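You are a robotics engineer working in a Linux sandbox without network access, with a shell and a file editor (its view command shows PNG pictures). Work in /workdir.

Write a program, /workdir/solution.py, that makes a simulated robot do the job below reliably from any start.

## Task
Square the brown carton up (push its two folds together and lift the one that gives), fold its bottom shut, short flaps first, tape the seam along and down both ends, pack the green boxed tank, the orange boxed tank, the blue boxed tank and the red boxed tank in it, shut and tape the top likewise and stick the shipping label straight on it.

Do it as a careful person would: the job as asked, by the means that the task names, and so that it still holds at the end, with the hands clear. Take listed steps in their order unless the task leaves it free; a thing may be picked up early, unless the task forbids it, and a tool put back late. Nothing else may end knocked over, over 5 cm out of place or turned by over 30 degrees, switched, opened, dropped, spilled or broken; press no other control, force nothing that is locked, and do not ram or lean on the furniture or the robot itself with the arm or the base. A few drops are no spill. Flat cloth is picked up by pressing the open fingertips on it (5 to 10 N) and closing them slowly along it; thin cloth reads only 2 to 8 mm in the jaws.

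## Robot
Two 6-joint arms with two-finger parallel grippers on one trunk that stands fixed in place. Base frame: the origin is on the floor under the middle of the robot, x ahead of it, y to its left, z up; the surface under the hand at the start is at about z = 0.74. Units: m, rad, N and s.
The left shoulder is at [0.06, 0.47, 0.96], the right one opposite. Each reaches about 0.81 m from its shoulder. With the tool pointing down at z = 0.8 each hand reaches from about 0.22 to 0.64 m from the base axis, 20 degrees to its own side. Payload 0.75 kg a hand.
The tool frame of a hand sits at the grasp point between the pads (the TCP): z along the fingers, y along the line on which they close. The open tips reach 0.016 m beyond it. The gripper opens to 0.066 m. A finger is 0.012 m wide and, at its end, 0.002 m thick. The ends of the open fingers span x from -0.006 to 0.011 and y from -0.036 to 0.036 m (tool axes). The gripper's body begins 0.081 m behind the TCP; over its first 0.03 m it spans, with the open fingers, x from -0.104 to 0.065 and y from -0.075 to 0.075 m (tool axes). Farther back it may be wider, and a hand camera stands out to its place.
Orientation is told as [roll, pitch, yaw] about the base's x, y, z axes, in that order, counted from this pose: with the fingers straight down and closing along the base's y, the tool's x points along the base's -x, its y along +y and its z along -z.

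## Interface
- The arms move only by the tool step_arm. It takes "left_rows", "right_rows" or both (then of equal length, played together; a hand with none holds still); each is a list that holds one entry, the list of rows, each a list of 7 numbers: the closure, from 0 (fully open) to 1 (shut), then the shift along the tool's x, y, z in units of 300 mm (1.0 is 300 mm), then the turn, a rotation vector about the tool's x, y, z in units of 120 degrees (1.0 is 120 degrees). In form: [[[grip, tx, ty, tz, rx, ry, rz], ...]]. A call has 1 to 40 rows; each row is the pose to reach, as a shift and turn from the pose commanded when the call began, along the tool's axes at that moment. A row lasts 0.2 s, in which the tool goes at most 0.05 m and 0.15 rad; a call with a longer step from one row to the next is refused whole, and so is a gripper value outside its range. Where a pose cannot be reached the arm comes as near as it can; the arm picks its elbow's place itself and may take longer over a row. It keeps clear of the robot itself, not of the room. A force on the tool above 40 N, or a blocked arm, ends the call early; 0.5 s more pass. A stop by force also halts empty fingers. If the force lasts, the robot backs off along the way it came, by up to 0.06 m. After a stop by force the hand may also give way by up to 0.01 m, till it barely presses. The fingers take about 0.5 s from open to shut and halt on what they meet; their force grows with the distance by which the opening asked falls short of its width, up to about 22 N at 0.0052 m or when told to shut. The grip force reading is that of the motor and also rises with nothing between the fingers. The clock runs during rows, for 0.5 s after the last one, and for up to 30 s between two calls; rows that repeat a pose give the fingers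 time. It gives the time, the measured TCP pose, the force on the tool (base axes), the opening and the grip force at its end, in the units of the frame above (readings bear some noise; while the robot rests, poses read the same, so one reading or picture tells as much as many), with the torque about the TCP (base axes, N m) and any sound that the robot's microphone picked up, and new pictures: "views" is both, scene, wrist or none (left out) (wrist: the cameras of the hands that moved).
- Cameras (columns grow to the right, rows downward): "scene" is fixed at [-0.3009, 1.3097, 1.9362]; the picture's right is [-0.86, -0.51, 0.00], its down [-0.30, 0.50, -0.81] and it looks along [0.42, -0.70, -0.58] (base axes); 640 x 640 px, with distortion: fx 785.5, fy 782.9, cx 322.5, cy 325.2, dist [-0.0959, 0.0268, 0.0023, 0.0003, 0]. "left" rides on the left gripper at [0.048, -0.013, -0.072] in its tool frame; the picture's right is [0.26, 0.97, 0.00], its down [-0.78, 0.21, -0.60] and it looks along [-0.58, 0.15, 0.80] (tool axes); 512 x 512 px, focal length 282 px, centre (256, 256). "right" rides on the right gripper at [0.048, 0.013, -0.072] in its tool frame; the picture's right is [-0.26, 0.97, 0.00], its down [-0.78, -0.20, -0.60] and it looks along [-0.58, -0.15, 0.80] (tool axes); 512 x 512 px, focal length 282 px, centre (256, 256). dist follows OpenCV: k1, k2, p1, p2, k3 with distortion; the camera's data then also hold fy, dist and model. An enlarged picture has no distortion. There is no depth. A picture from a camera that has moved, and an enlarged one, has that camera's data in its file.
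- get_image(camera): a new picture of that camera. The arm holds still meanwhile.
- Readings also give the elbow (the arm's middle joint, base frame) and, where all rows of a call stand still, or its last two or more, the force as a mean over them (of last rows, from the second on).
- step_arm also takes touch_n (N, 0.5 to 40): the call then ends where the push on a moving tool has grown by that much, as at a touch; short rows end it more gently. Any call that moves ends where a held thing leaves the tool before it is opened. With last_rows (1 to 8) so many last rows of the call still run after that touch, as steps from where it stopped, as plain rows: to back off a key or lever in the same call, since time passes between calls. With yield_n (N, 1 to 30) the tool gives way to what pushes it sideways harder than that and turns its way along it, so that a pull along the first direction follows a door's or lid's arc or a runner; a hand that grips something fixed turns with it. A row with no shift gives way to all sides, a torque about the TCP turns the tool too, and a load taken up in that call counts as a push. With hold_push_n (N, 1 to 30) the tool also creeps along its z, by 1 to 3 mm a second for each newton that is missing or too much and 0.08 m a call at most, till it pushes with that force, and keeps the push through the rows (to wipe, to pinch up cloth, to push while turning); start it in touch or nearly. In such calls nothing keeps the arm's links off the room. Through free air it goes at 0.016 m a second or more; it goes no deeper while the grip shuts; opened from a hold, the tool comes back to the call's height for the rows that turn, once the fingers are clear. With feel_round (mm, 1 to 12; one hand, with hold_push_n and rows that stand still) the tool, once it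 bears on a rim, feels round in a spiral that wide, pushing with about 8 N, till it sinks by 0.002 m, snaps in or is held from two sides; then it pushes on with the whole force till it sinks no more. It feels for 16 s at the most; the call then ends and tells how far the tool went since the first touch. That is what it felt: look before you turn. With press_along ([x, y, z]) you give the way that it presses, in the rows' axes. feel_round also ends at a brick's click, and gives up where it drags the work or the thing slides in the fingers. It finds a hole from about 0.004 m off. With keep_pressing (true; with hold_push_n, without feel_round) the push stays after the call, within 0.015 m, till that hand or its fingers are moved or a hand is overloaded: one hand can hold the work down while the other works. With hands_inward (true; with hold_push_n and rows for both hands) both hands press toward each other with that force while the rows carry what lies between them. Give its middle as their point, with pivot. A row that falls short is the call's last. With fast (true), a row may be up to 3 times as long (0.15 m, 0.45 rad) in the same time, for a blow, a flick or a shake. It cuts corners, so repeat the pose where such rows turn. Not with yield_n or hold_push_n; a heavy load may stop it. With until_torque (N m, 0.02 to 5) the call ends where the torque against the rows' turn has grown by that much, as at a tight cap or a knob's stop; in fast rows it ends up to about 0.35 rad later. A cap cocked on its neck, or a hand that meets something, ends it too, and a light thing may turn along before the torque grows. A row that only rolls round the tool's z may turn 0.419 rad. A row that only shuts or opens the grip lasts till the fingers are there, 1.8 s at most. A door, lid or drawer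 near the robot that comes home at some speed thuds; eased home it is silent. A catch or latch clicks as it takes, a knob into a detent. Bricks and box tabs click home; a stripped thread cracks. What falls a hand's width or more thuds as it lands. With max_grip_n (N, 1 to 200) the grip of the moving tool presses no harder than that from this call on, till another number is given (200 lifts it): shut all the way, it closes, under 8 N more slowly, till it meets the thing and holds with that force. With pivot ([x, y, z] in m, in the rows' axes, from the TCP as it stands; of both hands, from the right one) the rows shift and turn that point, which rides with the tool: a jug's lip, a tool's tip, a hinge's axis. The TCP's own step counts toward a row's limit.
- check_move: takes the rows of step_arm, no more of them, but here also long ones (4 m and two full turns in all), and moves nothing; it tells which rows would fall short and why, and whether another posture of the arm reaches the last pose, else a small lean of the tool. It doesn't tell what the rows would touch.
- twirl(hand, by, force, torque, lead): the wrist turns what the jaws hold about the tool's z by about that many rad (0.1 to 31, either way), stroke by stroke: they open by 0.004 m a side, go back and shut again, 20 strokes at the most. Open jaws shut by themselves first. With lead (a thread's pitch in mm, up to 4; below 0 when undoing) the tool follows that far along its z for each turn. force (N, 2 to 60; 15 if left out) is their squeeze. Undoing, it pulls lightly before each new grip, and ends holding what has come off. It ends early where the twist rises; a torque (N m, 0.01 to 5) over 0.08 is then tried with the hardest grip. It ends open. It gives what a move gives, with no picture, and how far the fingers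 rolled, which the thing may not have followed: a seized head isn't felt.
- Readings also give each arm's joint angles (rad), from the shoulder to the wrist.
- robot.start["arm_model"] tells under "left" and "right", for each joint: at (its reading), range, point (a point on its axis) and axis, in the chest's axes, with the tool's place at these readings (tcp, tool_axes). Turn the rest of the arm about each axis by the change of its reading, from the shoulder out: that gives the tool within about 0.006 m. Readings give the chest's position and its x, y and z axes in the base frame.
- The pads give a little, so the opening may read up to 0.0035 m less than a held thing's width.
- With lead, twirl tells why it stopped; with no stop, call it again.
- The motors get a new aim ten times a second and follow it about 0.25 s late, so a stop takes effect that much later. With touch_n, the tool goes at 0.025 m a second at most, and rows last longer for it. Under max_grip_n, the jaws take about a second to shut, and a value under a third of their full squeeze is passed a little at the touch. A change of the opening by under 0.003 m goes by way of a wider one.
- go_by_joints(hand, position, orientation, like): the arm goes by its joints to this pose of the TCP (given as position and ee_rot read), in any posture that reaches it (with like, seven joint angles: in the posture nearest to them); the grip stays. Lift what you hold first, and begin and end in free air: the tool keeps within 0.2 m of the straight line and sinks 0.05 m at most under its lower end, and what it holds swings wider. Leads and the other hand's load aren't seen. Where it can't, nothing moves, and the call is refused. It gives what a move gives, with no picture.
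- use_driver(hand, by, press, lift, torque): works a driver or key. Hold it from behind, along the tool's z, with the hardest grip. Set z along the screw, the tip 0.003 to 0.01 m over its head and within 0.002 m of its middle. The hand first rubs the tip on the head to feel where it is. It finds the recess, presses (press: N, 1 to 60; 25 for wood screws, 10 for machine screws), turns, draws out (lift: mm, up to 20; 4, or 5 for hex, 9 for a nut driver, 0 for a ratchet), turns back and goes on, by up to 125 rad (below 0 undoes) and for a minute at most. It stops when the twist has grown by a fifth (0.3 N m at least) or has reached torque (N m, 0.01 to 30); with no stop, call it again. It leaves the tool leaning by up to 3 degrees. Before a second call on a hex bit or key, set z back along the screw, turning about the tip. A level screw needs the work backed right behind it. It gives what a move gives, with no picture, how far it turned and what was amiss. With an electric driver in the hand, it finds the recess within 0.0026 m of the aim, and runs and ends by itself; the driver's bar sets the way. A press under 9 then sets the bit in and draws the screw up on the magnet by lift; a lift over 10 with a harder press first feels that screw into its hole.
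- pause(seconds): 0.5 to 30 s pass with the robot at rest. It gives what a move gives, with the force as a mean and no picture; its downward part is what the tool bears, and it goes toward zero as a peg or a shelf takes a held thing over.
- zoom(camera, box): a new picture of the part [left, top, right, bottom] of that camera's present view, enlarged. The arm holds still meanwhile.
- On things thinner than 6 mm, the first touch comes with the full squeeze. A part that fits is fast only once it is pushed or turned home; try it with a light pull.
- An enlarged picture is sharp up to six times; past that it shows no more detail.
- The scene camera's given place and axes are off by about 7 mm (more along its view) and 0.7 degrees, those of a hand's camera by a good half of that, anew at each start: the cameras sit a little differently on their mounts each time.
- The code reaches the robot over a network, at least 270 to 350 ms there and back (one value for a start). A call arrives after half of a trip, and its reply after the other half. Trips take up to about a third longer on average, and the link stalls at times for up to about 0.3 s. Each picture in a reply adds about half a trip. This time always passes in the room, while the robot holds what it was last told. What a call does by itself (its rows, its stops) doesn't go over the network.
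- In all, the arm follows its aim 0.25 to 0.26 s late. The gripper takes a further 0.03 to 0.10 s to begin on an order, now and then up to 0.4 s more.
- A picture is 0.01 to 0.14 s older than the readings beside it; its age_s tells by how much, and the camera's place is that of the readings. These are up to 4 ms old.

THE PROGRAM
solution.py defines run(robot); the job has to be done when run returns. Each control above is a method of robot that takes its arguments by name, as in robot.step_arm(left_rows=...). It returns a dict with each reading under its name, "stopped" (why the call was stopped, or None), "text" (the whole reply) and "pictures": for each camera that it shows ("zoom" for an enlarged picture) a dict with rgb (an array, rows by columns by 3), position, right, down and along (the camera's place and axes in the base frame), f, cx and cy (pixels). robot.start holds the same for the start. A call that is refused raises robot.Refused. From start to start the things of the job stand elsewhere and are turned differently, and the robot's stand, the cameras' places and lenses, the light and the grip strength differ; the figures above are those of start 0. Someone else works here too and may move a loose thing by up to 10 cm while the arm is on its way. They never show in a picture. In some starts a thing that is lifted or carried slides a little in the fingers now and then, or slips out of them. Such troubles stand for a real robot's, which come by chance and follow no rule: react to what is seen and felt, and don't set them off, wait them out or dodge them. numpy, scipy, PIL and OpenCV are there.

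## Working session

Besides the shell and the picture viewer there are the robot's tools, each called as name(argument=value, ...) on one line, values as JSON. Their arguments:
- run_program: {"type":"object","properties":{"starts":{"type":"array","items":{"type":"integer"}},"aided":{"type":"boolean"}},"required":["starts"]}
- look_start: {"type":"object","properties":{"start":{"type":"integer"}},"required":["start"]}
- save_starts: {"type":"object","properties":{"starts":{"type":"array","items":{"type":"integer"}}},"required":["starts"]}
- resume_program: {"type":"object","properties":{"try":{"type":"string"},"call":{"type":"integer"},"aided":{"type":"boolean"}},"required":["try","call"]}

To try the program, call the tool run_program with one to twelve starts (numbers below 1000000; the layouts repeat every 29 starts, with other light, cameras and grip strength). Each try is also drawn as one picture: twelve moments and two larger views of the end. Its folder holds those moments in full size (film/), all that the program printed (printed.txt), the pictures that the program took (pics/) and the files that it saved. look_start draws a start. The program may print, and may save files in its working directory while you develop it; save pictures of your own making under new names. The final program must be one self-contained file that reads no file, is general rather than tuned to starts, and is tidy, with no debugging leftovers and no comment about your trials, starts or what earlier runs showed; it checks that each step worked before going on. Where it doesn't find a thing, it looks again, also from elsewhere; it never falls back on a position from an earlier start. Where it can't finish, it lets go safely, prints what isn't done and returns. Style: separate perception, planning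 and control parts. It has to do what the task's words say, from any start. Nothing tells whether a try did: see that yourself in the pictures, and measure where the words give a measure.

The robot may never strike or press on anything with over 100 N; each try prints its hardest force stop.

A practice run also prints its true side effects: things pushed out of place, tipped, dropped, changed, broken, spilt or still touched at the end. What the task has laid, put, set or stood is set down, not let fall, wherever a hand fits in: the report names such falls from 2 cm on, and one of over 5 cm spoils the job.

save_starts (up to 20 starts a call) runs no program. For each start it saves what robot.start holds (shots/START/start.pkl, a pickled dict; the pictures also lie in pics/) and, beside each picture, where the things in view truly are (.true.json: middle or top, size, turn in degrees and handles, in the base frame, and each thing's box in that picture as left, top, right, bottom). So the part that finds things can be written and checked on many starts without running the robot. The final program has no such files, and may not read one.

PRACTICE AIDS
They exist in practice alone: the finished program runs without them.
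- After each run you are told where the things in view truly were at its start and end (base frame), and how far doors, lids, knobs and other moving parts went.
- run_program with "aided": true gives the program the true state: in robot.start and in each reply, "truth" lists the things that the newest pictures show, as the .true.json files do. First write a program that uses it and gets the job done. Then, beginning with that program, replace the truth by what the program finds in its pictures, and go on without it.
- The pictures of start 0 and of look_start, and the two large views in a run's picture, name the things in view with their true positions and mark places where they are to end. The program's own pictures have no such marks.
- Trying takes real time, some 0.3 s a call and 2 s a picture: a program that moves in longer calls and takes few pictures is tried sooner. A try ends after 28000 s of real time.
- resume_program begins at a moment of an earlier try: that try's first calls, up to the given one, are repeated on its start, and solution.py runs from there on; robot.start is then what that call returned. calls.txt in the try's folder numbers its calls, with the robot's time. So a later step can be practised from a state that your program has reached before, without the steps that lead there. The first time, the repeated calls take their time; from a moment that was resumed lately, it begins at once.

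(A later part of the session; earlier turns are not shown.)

```bash
cd /workdir && cat src/c_control.py exp/dev.py
```

```text
# ======================================================================
# Control: the arms
# ======================================================================

CAMERA_MOUNT = {"left": pose([0.0485, -0.013, -0.0725], turn([-0.5437, -0.418, 1.265])),
                "right": pose([0.0482, 0.013, -0.072], turn([-0.4476, -0.5825, 1.76]))}
STIFFNESS = np.array([62, 240, 210, 78, 37, 12.0])               # N m / rad
SAG_STIFFNESS = np.array([43, 380, 330, 60, 150, 30])            # the same, against the arm's own weight
FRICTION_PLAY = np.array([0.003, 0.011, 0.009, 0.001, 0.0, 0.003])  # rad by which friction holds a joint back
LINK_MASSES = ((1, 0.79, (0.02, 0, 0.2)), (2, 0.73, (0, 0, 0.186)), (5, 0.72, (-0.008, 0, 0.1)))
ROW_TIME, ROW_SHIFT, ROW_TURN, CALL_ROWS = 0.2, 0.0495, 0.148, 40
FULL_OPENING = 0.066
OTHER = {"left": "right", "right": "left"}


class Trouble(Exception):
    """A step can't be done."""


def joint_torques(frames, point, force, last=5):
    """Joint torques caused by a force at a point of link `last`."""
    torques = np.zeros(6)
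    for j in range(last + 1):
        torques[j] = np.cross(point - frames[j][:3, 3], force) @ (frames[j][:3, :3] @ JOINT_AXIS[j])
    return torques


class Arm:
    """One arm: what it reads, where it truly is, and what to command to get it somewhere."""

    def __init__(self, hand, reply):
        self.hand = hand
        self.zero = np.zeros(6)             # true minus read joint angles
        self.mount = CAMERA_MOUNT[hand]
        self.gain = np.ones(3)              # undoes the colour cast of its camera
        self.play = FRICTION_PLAY.copy()
        self.side = np.zeros(6)             # the way each joint moved last
        self.trim = np.zeros(6)             # learnt correction of the command
        self.load = (0.0, np.zeros(3))      # mass held and its centre in the tool frame
        self.cargo = np.zeros((0, 4))       # spheres that cover what it holds
        self.push = np.zeros(3)             # force that the tool is to exert
        self.opening = FULL_OPENING
        self.read(reply)
        self.aim = self.q.copy()
        self.command = forward(hand, self.reading)
        self.unsure = True                  # the commanded pose is only an estimate

    def read(self, reply):
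        self.reading = joints_from_reading(self.hand, reply[self.hand + "_joint angles"])
        self.width = reply[self.hand + "_width"]
        self.force = np.array(reply[self.hand + "_ft_force"])

    @property
    def q(self):
        return self.reading + self.zero

    @property
    def tool(self):
        return forward(self.hand, self.q)

    @property
    def goal(self):
        return forward(self.hand, self.aim)

    def spheres(self, qs):
        return arm_spheres(self.hand, qs, np.vstack([hand_spheres(self.hand, self.width), self.cargo]))

    def command_for(self, q, side, push):
        frames = link_frames(self.hand, q)
        own = sum(joint_torques(frames, apply(frames[link], centre), -9.81 * mass * EZ, link)
                  for link, mass, centre in LINK_MASSES)
        outer = joint_torques(frames, apply(frames[-1], self.load[1]), 9.81 * self.load[0] * EZ)
        outer += joint_torques(frames, frames[-1][:3, 3], push)
        return forward(self.hand, q - self.zero - own / SAG_STIFFNESS + outer / STIFFNESS + side * self.play + self.trim)

    def rows_for(self, tools, pushes):
        """(joint aim, friction side, command) for each wanted tool pose."""
        q, side, rows = self.aim, self.side, []
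        for tool, push in zip(tools, pushes):
            after, _ = nearest_posture(self.hand, tool, q)
            side = np.clip(side + (after - q) / 0.002, -1, 1)
            q = after
            rows.append((q, side, self.command_for(q, side, push)))
        return rows

    def encode(self, rows):
        back, closure = inverse(self.command), float(1 - self.opening / FULL_OPENING)
        steps = [back @ command for _, _, command in rows]
        return [[closure, *(step[:3, 3] / 0.3).tolist(), *(turn_vector(step[:3, :3]) / (120 * DEG)).tolist()]
                for step in steps]

    def cut_short(self, rows, why):
        """Take over the commanded pose that the robot has set after a call that ended early."""
        corners = [self.command] + [command for _, _, command in rows]
        self.command = here = forward(self.hand, self.reading)
        if "left the tool" in why:
            self.command = self.command_for(self.q, np.zeros(6), self.push / 2)
        elif "row's line" in why:
            line = [blend(a, b, share) for a, b in zip(corners, corners[1:]) for share in np.linspace(0, 1, 11)]
            self.command = min(line, key=lambda command: np.linalg.norm(command[:3, 3] - here[:3, 3]))
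        self.aim, self.unsure = self.q, True


class Rig:
    """Both arms and the cameras."""

    def __init__(self, robot):
        self.robot = robot
        self.arms = {hand: Arm(hand, robot.start) for hand in HANDS}
        self.slips = 0

    def __getitem__(self, hand):
        return self.arms[hand]

    def take(self, reply):
        for arm in self.arms.values():
            arm.read(reply)
        return reply

    def jump(self, hand, tool, like=None):
        """Go by the joints; afterwards the commanded pose is known exactly."""
        arm = self[hand]
        q = postures(hand, tool)[0][0] if like is None else nearest_posture(hand, tool, like)[0]
        arm.trim, arm.push = np.zeros(6), np.zeros(3)
        side = np.clip(arm.side + (q - arm.aim) / 0.002, -1, 1)
        command = arm.command_for(q, side, arm.push)
        self.take(self.robot.go_by_joints(hand=hand, position=command[:3, 3].tolist(),
                                          orientation=rotation_to_reading(command[:3, :3]),
                                          like=joints_to_reading(hand, q)))
        arm.aim, arm.side, arm.command, arm.unsure = q, side, command, False

    def sync(self, *hands):
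        """In free air, make sure of the commanded poses."""
        for arm in map(self.arms.get, hands):
            if arm.unsure:
                self.jump(arm.hand, arm.goal, like=arm.aim)

    def travel(self, hand, tool, blocks, **options):
        """Take a hand to a pose round the blocks and the other arm."""
        self.sync(hand)
        arm, other = self[hand], self[OTHER[hand]]
        beside = other.spheres([other.q])
        both, spare = postures(hand, tool)
        if spare < 0:
            raise Trouble(f"the {hand} hand can't reach where it has to go")
        end = both[int(arm.aim[4] < 0)]
        corners = plan_travel(arm.aim, end, lambda qs: gaps_to(*arm.spheres(qs), blocks, beside))
        if corners is None:
            raise Trouble(f"there is no free way for the {hand} hand")
        path = [forward(hand, q) for a, b in zip(corners, corners[1:]) for q in joint_line(a, b, 0.015)[1:]]
        return self.move({hand: path}, push={hand: np.zeros(3)}, **options)

    def move(self, paths, speed=0.2, spin=0.65, opening=None, push=None, rest=0, **options):
        """Lead the hands through their lists of tool poses, in step. Returns why it stopped, or None."""
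        paths = {hand: [path] if isinstance(path, np.ndarray) else list(path) for hand, path in paths.items()}
        for hand, width in (opening or {}).items():
            self[hand].opening = width
            paths.setdefault(hand, [self[hand].goal] * max(map(len, paths.values()), default=1))
        tools = sample_paths({hand: [self[hand].goal] + path for hand, path in paths.items()}, speed, spin)
        rows = {}
        for hand, path in tools.items():
            arm = self[hand]
            wanted = np.asarray((push or {}).get(hand, arm.push), float)
            rows[hand] = arm.rows_for(path, [wanted] * len(path))
            rows[hand] += rows[hand][-1:] * rest
            arm.push = wanted
        return self.play(rows, options)

    def split(self, rows):
        """Cut rows that are longer than the robot takes."""
        out = {hand: [] for hand in rows}
        last = {hand: self[hand].command for hand in rows}
        for step in zip(*rows.values()):
            step = dict(zip(rows, step))
            gaps = np.array([apart(last[hand], row[2]) for hand, row in step.items()])
            parts = int((gaps / [ROW_SHIFT, ROW_TURN]).max()) + 1
            for hand, (q, side, command) in step.items():
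                out[hand] += [(q, side, blend(last[hand], command, (k + 1) / parts)) for k in range(parts)]
                last[hand] = command
        return out

    def play(self, rows, options):
        """Send rows, call by call. A slip of what is held is noted, and the rows go on."""
        while any(rows.values()):
            rows = self.split(rows)
            part = {hand: all_rows[:CALL_ROWS] for hand, all_rows in rows.items()}
            arguments = {hand + "_rows": [self[hand].encode(some)] for hand, some in part.items()}
            reply = self.take(self.robot.step_arm(**arguments, **options))
            stopped, done = reply["stopped"], CALL_ROWS
            for hand, some in part.items():
                if stopped or "out of reach" in reply["text"]:
                    self[hand].cut_short(some, stopped or "")
                else:
                    self[hand].aim, self[hand].side, self[hand].command = some[-1]
            if "out of reach" in reply["text"]:
                raise Trouble("a hand can't reach where it has to go")
            if stopped and "left the tool" in stopped:
                self.slips += 1
                done = int(re.search(r"row (\d+)|$", stopped).group(1) or CALL_ROWS)
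            elif stopped and "touch_n" in options:
                return stopped
            elif stopped:
                raise Trouble(stopped)
            rows = {hand: all_rows[done:] or all_rows[-1:] * bool(stopped) for hand, all_rows in rows.items()}
        return None

    def settle(self, *hands, within=0.0012, tries=3):
        """In free air, bring the hands onto their goals by the readings."""
        for _ in range(tries):
            off = [hand for hand in hands if apart(self[hand].tool, self[hand].goal)[0] > within]
            if not off:
                return
            for arm in map(self.arms.get, off):
                short = arm.aim - arm.q
                arm.trim = arm.trim + short
                arm.side = np.where(np.abs(short) > 0.002, np.sign(short), arm.side)
            self.move({hand: self[hand].goal for hand in off})


def sample_paths(paths, speed, spin):
    """One pose a row for each hand, at an even pace along paths with equally many corners."""
    times = [0.0]
    for k in range(1, len(next(iter(paths.values())))):
        gaps = np.array([apart(path[k - 1], path[k]) for path in paths.values()])
        times.append(times[-1] + (gaps / [speed, spin]).max() + 1e-6)
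    count = int(np.ceil(times[-1] / ROW_TIME))
    places = np.interp(np.linspace(0, times[-1], count + 1)[1:], times, np.arange(len(times)))
    legs = np.minimum(places.astype(int), len(times) - 2)
    return {hand: [blend(path[k], path[k + 1], place - k) for k, place in zip(legs, places)]
            for hand, path in paths.items()}

# ---------------- development harness ----------------
import pickle,time,traceback
np.set_printoptions(precision=4,suppress=True,linewidth=200)
LOG=open('log.txt','w')
def log(*a): print(*a,file=LOG,flush=True)
OFF={'left':np.array([0.0185,-0.0075,0.009,-0.022,0.0215,0.013]),'right':np.array([-0.0135,-0.003,0.004,0.02,0.019,0.025])}
SCENE={'position': np.array([-0.3009,  1.3097,  1.9362]), 'right': np.array([-0.8591, -0.5118,  0.    ]), 'down': np.array([-0.2992,  0.5022, -0.8113]), 'along': np.array([ 0.4152, -0.697 , -0.5846]), 'f': 785.5, 'cx': 322.5, 'cy': 325.2,'rgb':np.zeros((640,1))}
def aim(az,dip,roll=0): return axes(heading(az*DEG,dip*DEG),x=heading(az*DEG,(dip+90)*DEG))@turn(EZ*roll*DEG)
def at_pt(P,R,pt=(0.003,0,0.016)): return pose(np.asarray(P)-R@np.asarray(pt),R)
def mm(v,n=0): return np.round(np.asarray(v)*1000,n) if n else np.round(np.asarray(v)*1000).astype(int)
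def truth_line(T):
    def one(t):
        n=t['name'].replace('brown carton','').replace('bottom flap','b').replace('top flap','t').replace(' wall','w').replace('front ','F').replace('back ','B').replace('left ','L').replace('right ','R').strip()
        return n+' '+(str(t['now']) if 'now' in t else f"{mm(t['centre'])} y{t.get('yaw')} t{t.get('tilt')}")
    return '|'.join(one(t) for t in sorted(T or [],key=lambda t:t['name']) if (t['name'].startswith('brown') or 'tape' in t['name'] or 'label' in t['name']) and 'inside' not in t['name'])
class Rec:
    def __init__(s,robot,n=0):
        s._r=robot; s.start=robot.start; s.Refused=robot.Refused; s.n=n; s.f=open('rec.pkl','wb'); s.last=robot.start; s.rig=None; s._q=False; s.time=0
    def __getattr__(s,name):
        def call(**k):
            s.n+=1
            r=getattr(s._r,name)(**k); s.last=r; s.time=r.get('time',s.time)
            d={a:b for a,b in r.items() if a!='pictures'}; d.update(n=s.n,call=name,args=k,wall=time.time(),pics={c:{a:b for a,b in p.items() if a!='rgb'} for c,p in (r.get('pictures') or {}).items()})
            pickle.dump(d,s.f); s.f.flush()
            if r.get('stopped'): log('  STOP',s.n,r['stopped'][:110])
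            for l in r.get('text','').split('\n'):
                if any(w in l for w in(('out of reach',) if getattr(s,'_q',0) is True else ('heard','out of reach'))): log('  NOTE',s.n,l[:200])
            return r
        return call
def say(g,*hs,tag=''):
    log(g.robot.n,g.robot.time,tag,*[f"{h[0]} tip {mm(apply(g[h].tool,[0.003,0,0.016]))} err {mm((g[h].tool-g[h].goal)[:3,3],1)} F {g[h].force.round(0)} w {g[h].width}" for h in hs])
def state(g): log('     ',truth_line(g.robot.last.get('truth')))
def zoomat(g,cam,p,P,size):
    d=np.array(P)-p['position']; z=d@p['along']
    c=np.array([p['cx']+p['f']*(d@p['right'])/z,p['cy']+p['f']*(d@p['down'])/z]); h=size/2*p['f']/z
    W=p['rgb'].shape[0]; h=int(min(h,W/2-1)); c=np.clip(c,h,W-h).astype(int).tolist()
    return g.robot.zoom(camera=cam,box=[c[0]-h,c[1]-h,c[0]+h,c[1]+h])['pictures']['zoom']
def shot(g,P=(0.44,0,0.82),size=0.55):
    p=zoomat(g,"scene",SCENE,P,size); pts(g,"shot",()); pickle.dump(dict(n=g.robot.n,rgb=p['rgb']),CAMS); CAMS.flush()
def mark(g,name,extra=None):
    log('MARK',name,g.robot.n)
    pickle.dump(dict(n=g.robot.n,arms={h:vars(a) for h,a in g.arms.items()},extra=extra),open(f'mark_{name}.pkl','wb'))
def begin(robot):
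    st=pickle.loads(RESUME) if RESUME else None
    g=Rig(Rec(robot,st['n'] if st else 0)); g.extra=(st['extra'] if st else None) or {}
    for h in HANDS:
        if 'LOCAL' in globals(): continue
        if st: vars(g[h]).update(st['arms'][h])
        else: g[h].zero=OFF[h]; g[h].aim=g[h].q
    return g
def tr(g,name):
    return next((t for t in g.robot.last.get('truth') or [] if t['name']==name),None)
def wall_angle(g):
    for n in('left','right','back'):
        t=tr(g,f'brown carton {n} wall')
        if t: return round(180-t['now'],1) if n=='back' else t['now']
MOUNTFIX={'left':[.0025,-.008,-.0035,0,.0045,.004],'right':[.0027,-.002,.005,.004,-.001,0]}
def view_pose(h,target,az,dip,dist,xaz,px=(0,-0.4)):
    """tool pose whose camera sees target along (az,dip) at normalised pixel px; tool z leans toward azimuth xaz"""
    m=CAMERA_MOUNT[h]; ray=unit(m[:3,:3]@[px[0],px[1],1]); d=heading(az*DEG,dip*DEG)
    R=axes(d,x=heading(xaz*DEG,0)*-1 if dip>60 else -EZ)@axes(ray,x=EX).T
    return pose(np.asarray(target)-dist*d-R@m[:3,3],R)
CAMS=open('cams.pkl','wb')
def look(g,h,zoom=None):
    p=g.robot.get_image(camera=h)['pictures'][h] if zoom is None else g.robot.zoom(camera=h,box=list(zoom))['pictures']['zoom']
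    f=MOUNTFIX[h]; pickle.dump(dict(n=g.robot.n,cam=g[h].tool@CAMERA_MOUNT[h]@pose(f[:3],turn(f[3:])),tool=g[h].tool,**{k:p[k] for k in('rgb','f','cx','cy')}),CAMS); CAMS.flush()
    return p
ROLLER=np.array([0.141,-0.05,0.0]); ROLL=np.array([0.031,0.009,0.0])
def ring(c,r,zs): return [c+[r*np.cos(a),r*np.sin(a),z] for a in np.arange(0,6.28,0.3) for z in zs]
GUNPTS=np.array(ring(ROLLER,0.012,(-0.029,0.027))+ring(ROLL,0.0535,(-0.026,0.025))+[[-0.041,y,-0.029] for y in(-0.034,0.021)])
def gun_rot(az,psi):
    """travel azimuth az, handle psi above the travel direction"""
    t=heading(az*DEG); x=-(np.cos(psi*DEG)*t+np.sin(psi*DEG)*EZ); return axes(np.cross(EZ,t),x=x)
def gun_line(g,G=None):
    t=tr(g,'red tape gun')
    if not t: return 'gun ?'
    s=f"gun {mm(t['centre'])} y{t['yaw']} t{t['tilt']}"
    if G is not None:
        I=inverse(g['right'].tool@G); s+=f" off c{mm(apply(I,t['centre']))} h{mm(apply(I,t['handles'][0])-[-0.0935,-0.018,0])}"
    return s
def zoom_on(g,h,P,half=45):
    d=apply(inverse(g[h].tool@CAMERA_MOUNT[h]),P); c=np.clip(256+282*d[:2]/d[2],half,512-half).astype(int).tolist(); look(g,h,[c[0]-half,c[1]-half,c[0]+half,c[1]+half])
MARKS=open('marks.pkl','wb')
def pts(g,tag='',hs=HANDS):
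    pickle.dump(dict(n=g.robot.n,arms={h:vars(a) for h,a in g.arms.items()},extra=g.extra),MARKS); MARKS.flush()
    c=tr(g,'brown carton') or {}; f=lambda n:(lambda t:'-' if t is None else f"{t['now']:.0f}")(tr(g,f'brown carton {n} flap'))
    log(g.robot.n,f'{g.robot.time:.0f}s',tag,'th',wall_angle(g),' | '.join(' '.join(f(f'{w} {e}') for w in('front','left','back','right')) for e in('bottom','top')).replace('-0','0').replace('0 0 0 0','.'),mm(c.get('centre',[0])),c.get('yaw'),c.get('tilt'),*[f"{h[0]}{mm(apply(g[h].tool,[.003,0,.016]))} F{g[h].force.round().astype(int)}" for h in hs])

def parked(h,wrist): return np.r_[(-10 if h=='left' else 10)*DEG,-25*DEG,105*DEG,wrist]
def jump_q(g,h,q): g.jump(h,forward(h,q),like=q)
def go(g,h,T,which=0):
    q=postures(h,T)[0][which]
    if q[4]*g[h].aim[4]<0:
        jump_q(g,h,parked(h,g[h].aim[3:])); jump_q(g,h,parked(h,q[3:]))
    jump_q(g,h,q)

ROOM=[block((.1,-1,.6),(.9,1,.74)),block((-.2,-.38,.6),(.19,.38,.83)),block((.8,-1,.6),(.9,1,1.6)),block((.62,.05,.74),(.8,.47,.9)),block((.68,.05,.74),(.8,.47,1.005)),block((.25,.15,.74),(.62,.5,.785)),block((.29,-.39,.74),(.62,-.25,.797)),block((.47,-.6,.74),(.75,-.37,.817))]
def carton_block(N,top): return ROOM+[block((-.085,-.13,.74),(.085,.13,top),pose([*N[:2,3],0],N[:3,:3]))]
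ASIDE=forward('left',np.array([10,30,55,0,80,0])*DEG)
```

```bash
cd /workdir && cat exp/stand.py exp/tape.py exp/s3.py exp/lab2.py
```

```text
TABLE=.74; LONG=.25; SHORT=.16
def diagonal(th):
    c=np.array([LONG+SHORT*np.cos(th*DEG),SHORT*np.sin(th*DEG)]); return np.linalg.norm(c),np.arctan2(c[1],c[0])/DEG
def pop(g,M):
    u=M[:3,1]; pl=[.008,0,.016]
    L=lambda y,z: M@at_pt([0,y,z],aim(-90,72,180),pl); R=lambda y,z,d=80: M@at_pt([0,y,z],aim(90,d,0),[-.002,0,.016])
    g.jump('left',L(.135,.79)); g.jump('right',R(-.297,.79))
    g.move({'left':L(.135,.75),'right':R(-.297,.752)}); g.move({'left':L(.135,.7405),'right':R(-.297,.7425)},speed=.02)
    yl=apply(inverse(M)@g['left'].tool,pl)[1]; yb=yl-.253
    g.move({'right':R(yl-.411,.7425)},speed=.03)
    g.move({h:g[h].goal for h in HANDS},push={'left':-8*u,'right':8*u})
    g.move({'right':R(yl-.411,.76)},speed=.03); pts(g,'up')
    still=[[[0,0,0,0,0,0,0]]*14]
    for f in(26,7): g.take(g.robot.step_arm(left_rows=still,right_rows=still,hold_push_n=f,hands_inward=True)); pts(g,f)
    arc=lambda a,dy=0:R(yb+dy-.163*np.cos(a*DEG)-.003*np.sin(a*DEG),.736+.161*np.sin(a*DEG),76)
    last=8
    for th,f in((25,9),(75,2)):
        g.move({'right':[arc(a) for a in np.linspace(last,th,6)[1:]],'left':[g['left'].goal]*5},speed=.06,push={'right':f*u,'left':-f*u}); pts(g,th); last=th
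    g.move({'right':[arc(a,-.004) for a in np.linspace(70,20,6)]+[arc(20,-.02)],'left':[g['left'].goal]*7},speed=.08,push={'right':0*u,'left':0*u}); pts(g,'rest')
    g.move({'left':shifted(g['left'].goal,.06*EZ+.01*u),'right':shifted(g['right'].goal,.04*EZ)}); pts(g,'free')
def cradle(hand,th,tilt,dip,gap,middle,back=0):
    """tool pose (carton frame) whose jaws cradle this hand's fold"""
    s=1 if hand=='left' else -1; span,ga=diagonal(th)
    up,low=(th-ga+tilt,ga-tilt) if s>0 else (ga-tilt,th-ga+tilt)
    a,b=np.tan(min(89,up+dip)*DEG),np.tan(max(0,low-dip)*DEG); depth=gap/(a+b)
    corner=np.array(middle)+s*(span/2+.003+back)*np.array([0,np.cos(tilt*DEG),-np.sin(tilt*DEG)])
    R=aim(-90*s,dip,-90*s); n=R[:,1]*np.sign(R[2,1])
    return at_pt(corner+depth*R[:,2]+n*(gap/2-depth*b),R)
def stand_up(g,M,over=130):
    u=M[:3,1]
    def lying(th): d,ga=diagonal(th); return np.array([0,.130-d/2*np.cos(ga*DEG),.742+d/2*np.sin(ga*DEG)])
    def both(th,tilt,dips,gaps,mid,back=0): return {h:M@cradle(h,th,tilt,dips[i],gaps[i],mid,back) for i,h in enumerate(HANDS)}
    W=(.066,.066); K0=both(25,diagonal(25)[1],(58,70),W,lying(25),.006)
    K0['right']=shifted(K0['right'],-.016*u)
    for h in HANDS: g.jump(h,shifted(K0[h],.045*EZ))
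    K0['left'][2,3]-=.0025
    g.move({h:shifted(K0[h],.01*EZ) for h in HANDS}); g.move(K0,speed=.02); pts(g,'K0')
    K1=both(32,diagonal(32)[1],(58,70),W,lying(32)); K1['left'][2,3]-=.0015
    g.move(K1,speed=.04,push={'left':-4*u,'right':4*u}); pts(g,'K1')
    mid=lambda th:[0,-.08,.748+LONG*np.sin(diagonal(th)[1]*DEG)]
    for th,dips,gaps,f in((50,(50,50),(.066,.06),3),(68,(25,25),(.05,.04),3),(76,(15,15),(.04,.04),3)):
        g.move(both(th,0,dips,gaps,mid(th)),speed=.08,spin=.5,opening=dict(zip(HANDS,gaps)),push={'left':-f*u,'right':f*u}); pts(g,th)
    def rolled(a,z,th):
        m=[-.05*a/90,-.08,z]; return {h:about(apply(M,m),u*a*DEG)@T@about([.003,0,.016],-EY*20*DEG*np.sin(a*DEG)) for h,T in both(th,0,[15*np.cos(a*DEG)]*2,gaps,m).items()}
    g.move(zipped([rolled(*k) for k in((5,.93,78),(30,.95,83),(60,.95,90),(90,.94,97),(90,.872,101))]),speed=.1,spin=.6); pts(g,'rolled')
    P0=apply(M,[-.05,-.08,.87]); P=np.array([.39,P0[1]-.02,.869]); v=heading(72*DEG)
    g.move(zipped([corners(P0+k*(P-P0),100+10*k,90-22*k,.03) for k in(.5,1)]),speed=.08,spin=.45,opening=O(.03),push={'left':-2*v,'right':2*v}); pts(g,'turned')
    g.move(zipped([corners(P,a,68,.025) for a in np.linspace(110,126,4)]),speed=.05,opening=O(.025)); pts(g,'over')
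    g.move(zipped([corners(P,a,68,.025) for a in np.linspace(126,70,8)]+[corners(P,70,68,.025,.02)]),speed=.05,push=O(0*EY)); pts(g,'released')
def frame(g): c=tr(g,'brown carton'); return pose([*c['centre'][:2],0],turn(EZ*(c['yaw']+90)*DEG))
def corners(P,th,phi,gap,back=0,dip=20):
    half=(LONG*heading((phi-th/2)*DEG)+SHORT*heading((phi+th/2)*DEG))/2
    half=half+(back+.003/np.sin(th/2*DEG)-gap/2/np.tan(th/2*DEG))*heading(phi*DEG)
    return {'left':at_pt(P+half,aim(phi-180,dip,180)),'right':at_pt(P-half,aim(phi,dip,180))}
def zipped(steps): return {h:[s[h] for s in steps] for h in steps[0]}
SIDE={'left':1,'right':-1}
def O(w): return {h:w for h in HANDS}
def spot(x,y,az): return pose([x,y,0],turn(EZ*(az-90)*DEG))
def standing(g,near=155):
    c=tr(g,'brown carton'); az=c['yaw']+180; th=wall_angle(g) or 90
    p=np.array(c['centre'])+.0815*heading((az-180+th)*DEG); return spot(p[0],p[1],near+wrap(az-near,180))
def sides(N,z,out): return {h:N@at_pt([s*(.083+out),0,z],aim(90+90*s,20,180),[.008,0,.016]) for h,s in SIDE.items()}
def squeeze(N,f): return {h:-f*s*N[:3,0] for h,s in SIDE.items()}
def align(g,M,N,z):
    g.sync(*HANDS)
    g.move(zipped([sides(M,z,.08),sides(M,z,.02)]),opening=O(.066)); g.move(sides(M,z,0),speed=.04,push=squeeze(M,3)); pts(g,'squeezed')
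    for k in(1,2):
        g.move(zipped([sides(blend(M,N,(k-j)/2),z+.002,0) for j in(.66,.33,0)]),speed=.08,spin=.4,push=squeeze(blend(M,N,k/2),3))
    g.move(sides(N,z-.002,0)); g.move(sides(N,z,.03),speed=.05,push=squeeze(N,0)); pts(g,'aligned')
def shut(g,N,rim):
    N=shifted(N,rim*EZ); X=N[:3,0]
    def near(a,r,lift=0): return N@at_pt([0,.125-r*np.sin(a*DEG)+(.006+lift)*np.cos(a*DEG),r*np.cos(a*DEG)+(.006+lift)*np.sin(a*DEG)],aim(-90,48))
    R=lambda x,y,z,dip,az=0: N@at_pt([x,y,z],aim(az,dip))
    L=lambda x,y,z,dip=22,az=190: N@at_pt([x,y,z],aim(az,dip,180),[-.002,0,.016])
    B=carton_block(N,rim+.085); g.move({},opening={'right':0})
    g.travel('left',near(0,.06,.02),B); g.travel('right',R(0,-.175,.055,60),B); pts(g,'ready')
    far=lambda a,r,dip,lift=0: R(.005,-.125+r*np.sin(a*DEG)-(.005+lift)*np.cos(a*DEG),r*np.cos(a*DEG)+(.005+lift)*np.sin(a*DEG),dip)
    g.move({'left':[near(a,.055) for a in(0,20,45)],'right':[far(0,.055,62,.012),far(20,.055,66,.003),far(45,.058,70)]},speed=.05); pts(g,45)
    g.move({'left':[near(a,r) for a,r in((65,.053),(85,.05),(105,.048),(125,.046))],'right':[far(a,r,d) for a,r,d in((65,.058,74),(85,.056,78),(105,.055,78),(126,.055,78))]},speed=.05,push=O(-4*EZ))
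    g.take(g.robot.pause(seconds=7)); pts(g,'creased')
    g.move({'left':[near(a,r) for a,r in((100,.048),(70,.05),(45,.055),(0,.09))],'right':[far(a,r,78) for a,r in((100,.055),(70,.056),(50,.065))]+[R(0,0,.05,78)]},speed=.08,push=O(0*EZ)); pts(g,'let go')
    g.move({'right':R(0,0,0,78),'left':near(0,.09,.04)},opening={'left':0}); g.move({},opening={'right':.066})
    g.move({'right':R(-.003,0,-.034,78)},speed=.03,push={'right':-3*EZ}); pts(g,'both held')
    g.travel('left',L(.11,.05,.1,10),B); pts(g,'left off')
    g.move({'left':[L(.072,.05,.092,6),L(.058,.05,.081,6),L(.04,.05,.074,7)]},speed=.04); pts(g,'20')
    g.move({'left':[L(.02,.05,.069,8),L(.006,.05,.063,10)]},speed=.04,push={'left':-4*EZ}); pts(g,'trapped'); shot(g,(.4,-.04,.9),.45)
    g.move({'right':[R(-.008,0,-.015,78),R(-.015,0,0.01,78),R(-.025,0,.06,75),R(-.04,0,.12,70)]},speed=.06); pts(g,'risen')
    shut_long(g,N)
def shut_long(g,N):
    R=lambda x,y,z,dip,az=0: N@at_pt([x,y,z],aim(az,dip))
    L=lambda x,y,z,dip=22,az=190: N@at_pt([x,y,z],aim(az,dip,180),[-.002,0,.016])
    edge=lambda a,up=0: L(.08-.081*np.sin(a*DEG)-.018,.05,.0035+.081*np.cos(a*DEG)+.003+up,np.interp(a,(40,90),(12,21)))
    def face(s,a,r,up=0):
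        x,z=.08-r*np.sin(a*DEG)+(.004+up)*np.cos(a*DEG),.0035+r*np.cos(a*DEG)+(.004+up)*np.sin(a*DEG)
        return L(x,.03,z,32) if s>0 else R(-x,.03,z+.004,np.interp(a,(30,90),(28,38)),20)
    g.move({'left':[edge(a) for a in(50,60,75,90)]},speed=.05); pts(g,'one shut')
    g.move({'right':[R(-.08,0,.12,70,10),R(-.14,.03,.12,70,20),R(-.14,.04,.1,50,20),face(-1,0,.06,.03)]},opening={'right':.04})
    g.move({'left':[edge(a) for a in(75,60,45)]+[edge(45,.01),face(1,45,.056,.02)]},speed=.08,push={'left':0*EZ}); pts(g,'let go')
    g.move({'left':[face(1,a,.056) for a in(45,60,75,91)]},speed=.06,push={'left':-4*EZ},opening={'left':.04}); pts(g,'again')
    g.move({'right':[face(-1,a,.058) for a in(0,20,40,60,75,93)],'left':[g['left'].goal]*6},speed=.05,push={'left':-10*EZ,'right':-3*EZ}); pts(g,'shut')
    g.take(g.robot.pause(seconds=5)); shot(g,(.4,-.04,.9),.45)
    g.move({h:[face(s,a,.057) for a in(75,60,45)]+[face(s,45,.057,.03)] for h,s in SIDE.items()},speed=.08,push=O(0*EZ)); pts(g,'half open')
def sides(N,z,out): return {h:N@at_pt([s*(.083+out),0,z],aim(90+90*s,58,0),[-.002,0,.016]) for h,s in SIDE.items()}
def realign(g,M,N,z,top):
    g.move({},opening=O(.066))
    for h,T in sides(M,z,.025).items(): g.travel(h,T,carton_block(M,top))
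    g.move(sides(M,z,0),speed=.04,push=squeeze(M,3)); pts(g,'squeezed')
    g.move(zipped([sides(blend(M,N,k),z+.001,0) for k in(.33,.66,1)]),speed=.08,spin=.4,push=squeeze(N,3))
    g.move(sides(N,z-.002,0)); g.move(sides(N,z,.025),speed=.05,push=squeeze(N,0)); pts(g,'aligned')
GRIP=at_pt([-.04,-.0185,-.013],aim(0,56,180))
GUNBALLS=np.array([[.031,.009,0,.06],[.137,-.043,0,.032],[.095,-.025,0,.035],[-.09,-.018,0,.02],[-.135,-.018,0,.02]])
def gst(g,tag):
    G=inverse(GRIP); N=g.extra['N']
    pts(g,tag,('left',)); log('    roller',mm(apply(inverse(N)@g['right'].tool@G,ROLLER)),'F',(g['right'].force@N[:3,:3]).round(),g['right'].width,gun_line(g,G).split('off')[-1])
def take_gun(g,blocks):
    h='right'; t=tr(g,'red tape gun') or dict(centre=[.459,-.316,.769],yaw=2); G0=pose(t['centre'],turn(EZ*t['yaw']*DEG)); g.extra['G0']=G0
    T=G0@GRIP; g.move({},opening={h:.045}); g.travel(h,shifted(T,.05*EZ),blocks); g.move({h:T},speed=.06); g.settle(h); look(g,h); g.move({},opening={h:0})
    G=inverse(GRIP); gst(g,'gripped')
    g[h].load=(0.33,apply(G,[0.02,-0.01,0])); g[h].cargo=np.c_[apply(G,GUNBALLS[:,:3]),GUNBALLS[:,3]]
    g.move({h:shifted(T,[0,.01,.05])},speed=.05); gst(g,'up'); g.move({h:shifted(T,[0,.01,.15])},speed=.08,rest=5); gst(g,'up'); look(g,h); shot(g,(.45,-.3,.9),.4)
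def gun_at(N,y,z,psi,x=0): R=gun_rot(90,psi); return N@pose(np.array([x,y,z])-R@ROLLER,R)@GRIP
def hold(N,x,y,z,dip=60,az=-90): return N@at_pt([x,y,z],aim(az,dip),[.008,0,.016])

def flip(g,h):
    q=g[h].aim; s=np.sign(q[4]); a=np.r_[q[:3],0,.3*s,q[3]+q[5]]; b=a*[1,1,1,1,-1,1]
    g.move({h:[forward(h,x) for x in np.r_[joint_line(q,a,.015),joint_line(a,b,.015)]]}); log('flip',(b/DEG).round(),(g[h].aim/DEG).round(),(g[h].q/DEG).round()); gst(g,'flipped')
def stroke(g,N,top):
    h='right'; N=shifted(N,top*EZ); g.extra['N']=N; t=N[:3,1]; B=carton_block(N,top+.06); S=lambda y:shot(g,apply(N,[0,y,0]),.25)
    g.travel(h,gun_at(N,-.17,-.05,160),B); g.travel('left',hold(N,-.003,.085,.07),B); gst(g,'ready')
    g.move({'left':hold(N,-.003,.085,.025)},speed=.05,opening={'left':.066}); g.move({'left':hold(N,0,.085,0)},speed=.03,opening={'left':.04},push={'left':-14*EZ}); gst(g,'held')
    g.move({h:gun_at(N,-.139,-.05,160)},speed=.03); g.move({h:g[h].goal},push={h:9*t},rest=3); gst(g,'pressed')
    g.move({h:gun_at(N,-.139,-.005,160)},speed=.03); gst(g,'climbed')
    g.move({h:[gun_at(N,-.139,.01,150),gun_at(N,-.135,.02,125),gun_at(N,-.12,.018,98)]},speed=.03,push={h:1*t}); gst(g,'corner'); S(-.12)
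    g.move({h:[gun_at(N,-.11,.011,92),gun_at(N,-.01,.011,90)]},speed=.03,push={h:2*t-6*EZ}); gst(g,'middle'); S(-.1)
    g.move({'left':[hold(N,0,.085,.04)]},speed=.05,push={'left':0*EZ},opening={'left':.066})
    g.travel('left',hold(N,.062,0.02,.02,50,-160),carton_block(N,top)); g.move({'left':hold(N,.062,0.02,0,50,-160)},speed=.03,push={'left':-10*EZ}); gst(g,'side')
    g.move({h:[gun_at(N,.06,.011,80),gun_at(N,.124,.011,65)]},speed=.03); gst(g,'end'); S(.12)
    g.move({h:[gun_at(N,.135,.008,45),gun_at(N,.141,-.003,20)]},speed=.03,push={h:-2*t}); gst(g,'round')
    g.move({h:[gun_at(N,.139,-.05,15)]},speed=.03,push={h:-7*t}); gst(g,'down'); S(.12)
    g.move({h:[gun_at(N,.15,-.05,40),gun_at(N,.15,-.05,75)]},speed=.03,push={h:0*t}); gst(g,'cut')
    g.move({h:[gun_at(N,.19,-.05,65)]},speed=.05); gst(g,'off'); S(.12)

def roller_true(g):
    t=tr(g,'red tape gun'); G=g['right'].tool@inverse(GRIP); N=shifted(standing(g),g.extra['N'][2,3]*EZ)
    if not t: return mm(apply(inverse(N)@G,ROLLER)),'est'
    c,hd=apply(inverse(G),[t['centre'],t['handles'][0]]); a,b=unit([.0935,.018,0]),unit(c-hd)
    return mm(apply(inverse(N)@G,c+turn(np.cross(a,b))@ROLLER)),mm(apply(inverse(N)@G,ROLLER))
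def roll_to(g,N,pts_,**k):
    g.robot._q=True
    for y,z,psi in pts_:
        g.move({'right':gun_at(N,y,z,psi)},speed=.04,**k)
        pickle.dump(dict(n=g.robot.n,arms={h:vars(a) for h,a in g.arms.items()},extra=g.extra),MARKS); MARKS.flush()
        log(g.robot.n,mm([y,z]),psi,*roller_true(g),(g['right'].force@N[:3,:3]).round().astype(int)[1:],g['right'].width,g.robot.last.get('heard') or '')
def regrip(g):
    global GRIP
    t=tr(g,'red tape gun'); G=g['right'].tool@inverse(GRIP)
    c,hd=apply(inverse(G),[t['centre'],t['handles'][0]]); a,b=unit([.0935,.018,0]),unit(c-hd)
    GRIP=inverse(pose(c,turn(np.cross(a,b)*[0,1,1])))@GRIP; g.extra['GRIP']=GRIP; log('regrip',mm(c),(np.cross(a,b)/DEG).round(1))
def run(robot):
  g=begin(robot); h='right'; top=.925
  try:
    N=g.extra['N']=shifted(standing(g),top*EZ); t=N[:3,1]; B=carton_block(N,.98); g.travel('left',hold(N,-.003,.085,.07),B); take_gun(g,B)
    g.travel(h,gun_at(N,-.18,-.05,140),B); gst(g,'ready')
    g.move({'left':hold(N,-.003,.085,.025)},speed=.05,opening={'left':.066}); g.move({'left':hold(N,0,.085,0)},speed=.03,opening={'left':.04},push={'left':-14*EZ}); gst(g,'held')
    N=shifted(standing(g),top*EZ); regrip(g)
    roll_to(g,N,[(-.14,-.052,140)])
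    for f in(2,4,6): roll_to(g,N,[(-.14,-.052,140)],push={h:f*t})
    roll_to(g,N,[(-.14,z,140) for z in(-.04,-.03,-.02,-.01,0)])
    roll_to(g,N,[(-.138,.015,135),(-.13,.022,120)],push={h:2*t})
    roll_to(g,N,[(-.118,.012,100),(-.11,.012,95),(-.095,.012,90),(-.08,.012,90),(-.01,.012,90)],push={h:-7*EZ}); look(g,'left')
    g.move({'left':[hold(N,0,.085,.04)]},speed=.05,push={'left':0*EZ},opening={'left':.066})
    g.travel('left',hold(N,.062,0.02,.02,50,-160),carton_block(N,top)); g.move({'left':hold(N,.062,0.02,0,50,-160)},speed=.03,push={'left':-12*EZ}); gst(g,'side')
    N=shifted(standing(g),top*EZ)
    roll_to(g,N,[(.06,.012,80),(.1,.012,60),(.122,.012,45)])
    roll_to(g,N,[(.137,.009,40),(.145,-.003,30)],push={h:-1*EZ})
    roll_to(g,N,[(.14,z,30) for z in(-.008,-.02,-.03,-.04,-.05)],push={h:-6*t})
    roll_to(g,N,[(.14,-.055,45),(.142,-.055,60),(.146,-.055,70),(.15,-.055,80),(.2,-.055,60),(.215,-.055,60),(.23,-.055,60)],push={h:0*EZ})
    g.move({'left':shifted(g['left'].goal,.05*EZ)},push={'left':0*EZ}); g.travel('left',ASIDE,carton_block(N,.93)); g.move({h:gun_at(N,.2,0,60,-.1)}); shot(g,apply(N,[0,0.03,0]),.3)
  except Exception: log(traceback.format_exc(limit=-2))
def lab(g,tag):
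    t=tr(g,'shipping label') or {}; I=inverse(g.extra['N'])
    pickle.dump(dict(n=g.robot.n,arms={h:vars(a) for h,a in g.arms.items()},extra=g.extra),MARKS); MARKS.flush()
    log(g.robot.n,tag,'label',mm(apply(I,t.get('centre',[0,0,0]))),t.get('yaw'),t.get('tilt'),'tips',*[mm(apply(I@g[h].tool,[.003,0,.016])) for h in HANDS],g['right'].width,g.robot.last.get('heard') or '')
def pinch(F,P,pitch): return F@pose(P,turn(EY*pitch*DEG))@at_pt([0,0,0],aim(-35,0,-90))
def sides(N,y,z,out,dips,roll,a=0): return {h:N@at_pt([s*(.083+out+.005*np.sin(dip*DEG)),y,z],turn(EX*a*DEG)@aim(90+90*s,dip,180-roll)) for (h,s),dip in zip(SIDE.items(),dips)}
def turn_over(g,N):
    g.move({},opening={'left':.066,'right':.012}); z=.859; y=.05; T=spot(.40,-.05,168); D=np.array([42,58])
    for h,P in sides(N,y,z,.02,D,180).items(): g.travel(h,P,carton_block(N,.93))
    g.move(sides(N,y,z,0,D,180),speed=.04,push=squeeze(N,3)); g.move(sides(N,y,z,0,D,180),push=squeeze(N,8),rest=2); pts(g,'squeezed')
    g.move(zipped([sides(blend(N,T,k),y,z+.03*k,0,D,180) for k in(.25,.5,.75,1)]),speed=.06,spin=.3,push=squeeze(blend(N,T,.5),8)); pts(g,'lift')
    g.move(zipped([sides(T,y,z+.03+.08*k,0,D*(1-.8*k),180) for k in(.25,.5,.75,1)]),speed=.06,spin=.3,push=squeeze(T,8)); pts(g,'lift')
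    shot(g,(.4,-.05,.92),.6)
    for b in(90,180): g.move(zipped([sides(T,y*(1-a/90),z+.11,0,.2*D*np.cos(a*DEG),180,a) for a in np.linspace(b-80,b,9)]),speed=.06,spin=.5); pts(g,b); shot(g,(.4,-.05,.92),.6)
    g.move(zipped([sides(T,-y,.969-k*.165,0,(.2+.8*min(1,1.3*k))*np.array([42,50]),0) for k in np.linspace(.1,1,10)]),speed=.06,spin=.3); pts(g,'down')
    g.move(sides(T,-y,.805,.02,(42,50),0),speed=.05,push=squeeze(T,0)); pts(g,'free'); shot(g,(.4,-.05,.85),.5)
def run(robot):
  g=begin(robot); h='right'
  try:
    N=g.extra['N']=shifted(standing(g),.925*EZ); B=carton_block(N,.93); path=g.extra.pop('lift')
    if 'LOCAL' in globals(): g[h].opening=.045; g[h].load=(0,0*EZ)
    g.move({h:shifted(g[h].goal,.1*EZ)}); flip(g,h); g.travel(h,path[-1],B[:6]+B[7:]); g.move({h:path[::-1][:2 if 'LOCAL' in globals() else 99]},speed=.08); g[h].load=(0,np.zeros(3)); g[h].cargo=np.zeros((0,4))
    g.move({},opening={h:.045}); g.move({h:shifted(path[0],.25*EZ)}); flip(g,h) if g[h].aim[4]<0 else 0
    F=pose([.555-.03*('LOCAL' in globals()),-.45,.815]); g.move({},opening={h:.016})
    S=lambda: (shot(g,apply(N,[-.04,0,0.02]),.22),lab(g,''))
    g.travel(h,pinch(F,[-.075,0,0],25),B); g.move({h:pinch(F,[-.045,0,0],25)},speed=.03); g.settle(h)
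    g.move({},opening={h:0}); g.move({h:[pinch(F,[-.05,0,.02],25),pinch(F,[-.06,0,.06],25),pinch(F,[-.07,0,.2],25)]},speed=.05); lab(g,'up')
    L=N@pose([-.0415,0,0],turn(EZ*90*DEG))
    g.travel(h,pinch(L,[-.03,0,.09],15),B); g.settle(h); S()
    g.move({h:pinch(L,[-.032,0,.05],15)},speed=.03); S()
    g.move({h:pinch(L,[-.042,0,.025],20)},speed=.03); S()
    g.move({h:pinch(L,[-.045,0,.007],28)},speed=.03); S()
    tap=lambda y,z: N@at_pt([-.0415,y,z],aim(-90,60,0),[.008,0,.016])
    def press(y):
        g.move({'left':[tap(y,.012),tap(y,0)]},speed=.04); g.move({'left':tap(y,0)},push={'left':-8*EZ},rest=3); lab(g,'pressed'); g.move({'left':tap(y,.015)},push={'left':0*EZ})
    g.move({},opening={'left':.04}); g.travel('left',tap(.04,.03),B); look(g,'left'); press(.045); press(.02); look(g,'left')
    g.move({},opening={h:.006}); lab(g,'open'); look(g,'left')
    g.move({h:pinch(L,[-.075,0,.009],28)},speed=.02); lab(g,'off'); look(g,'left')
    g.move({h:pinch(L,[-.12,0,.06],28)}); lab(g,'away'); press(-.005); press(-.028); press(-.048); g.move({'left':tap(.05,.08)},opening={'left':.066}); look(g,'left'); lab(g,'done')
    turn_over(g,standing(g))
  except Exception: log(traceback.format_exc(limit=-2))
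```

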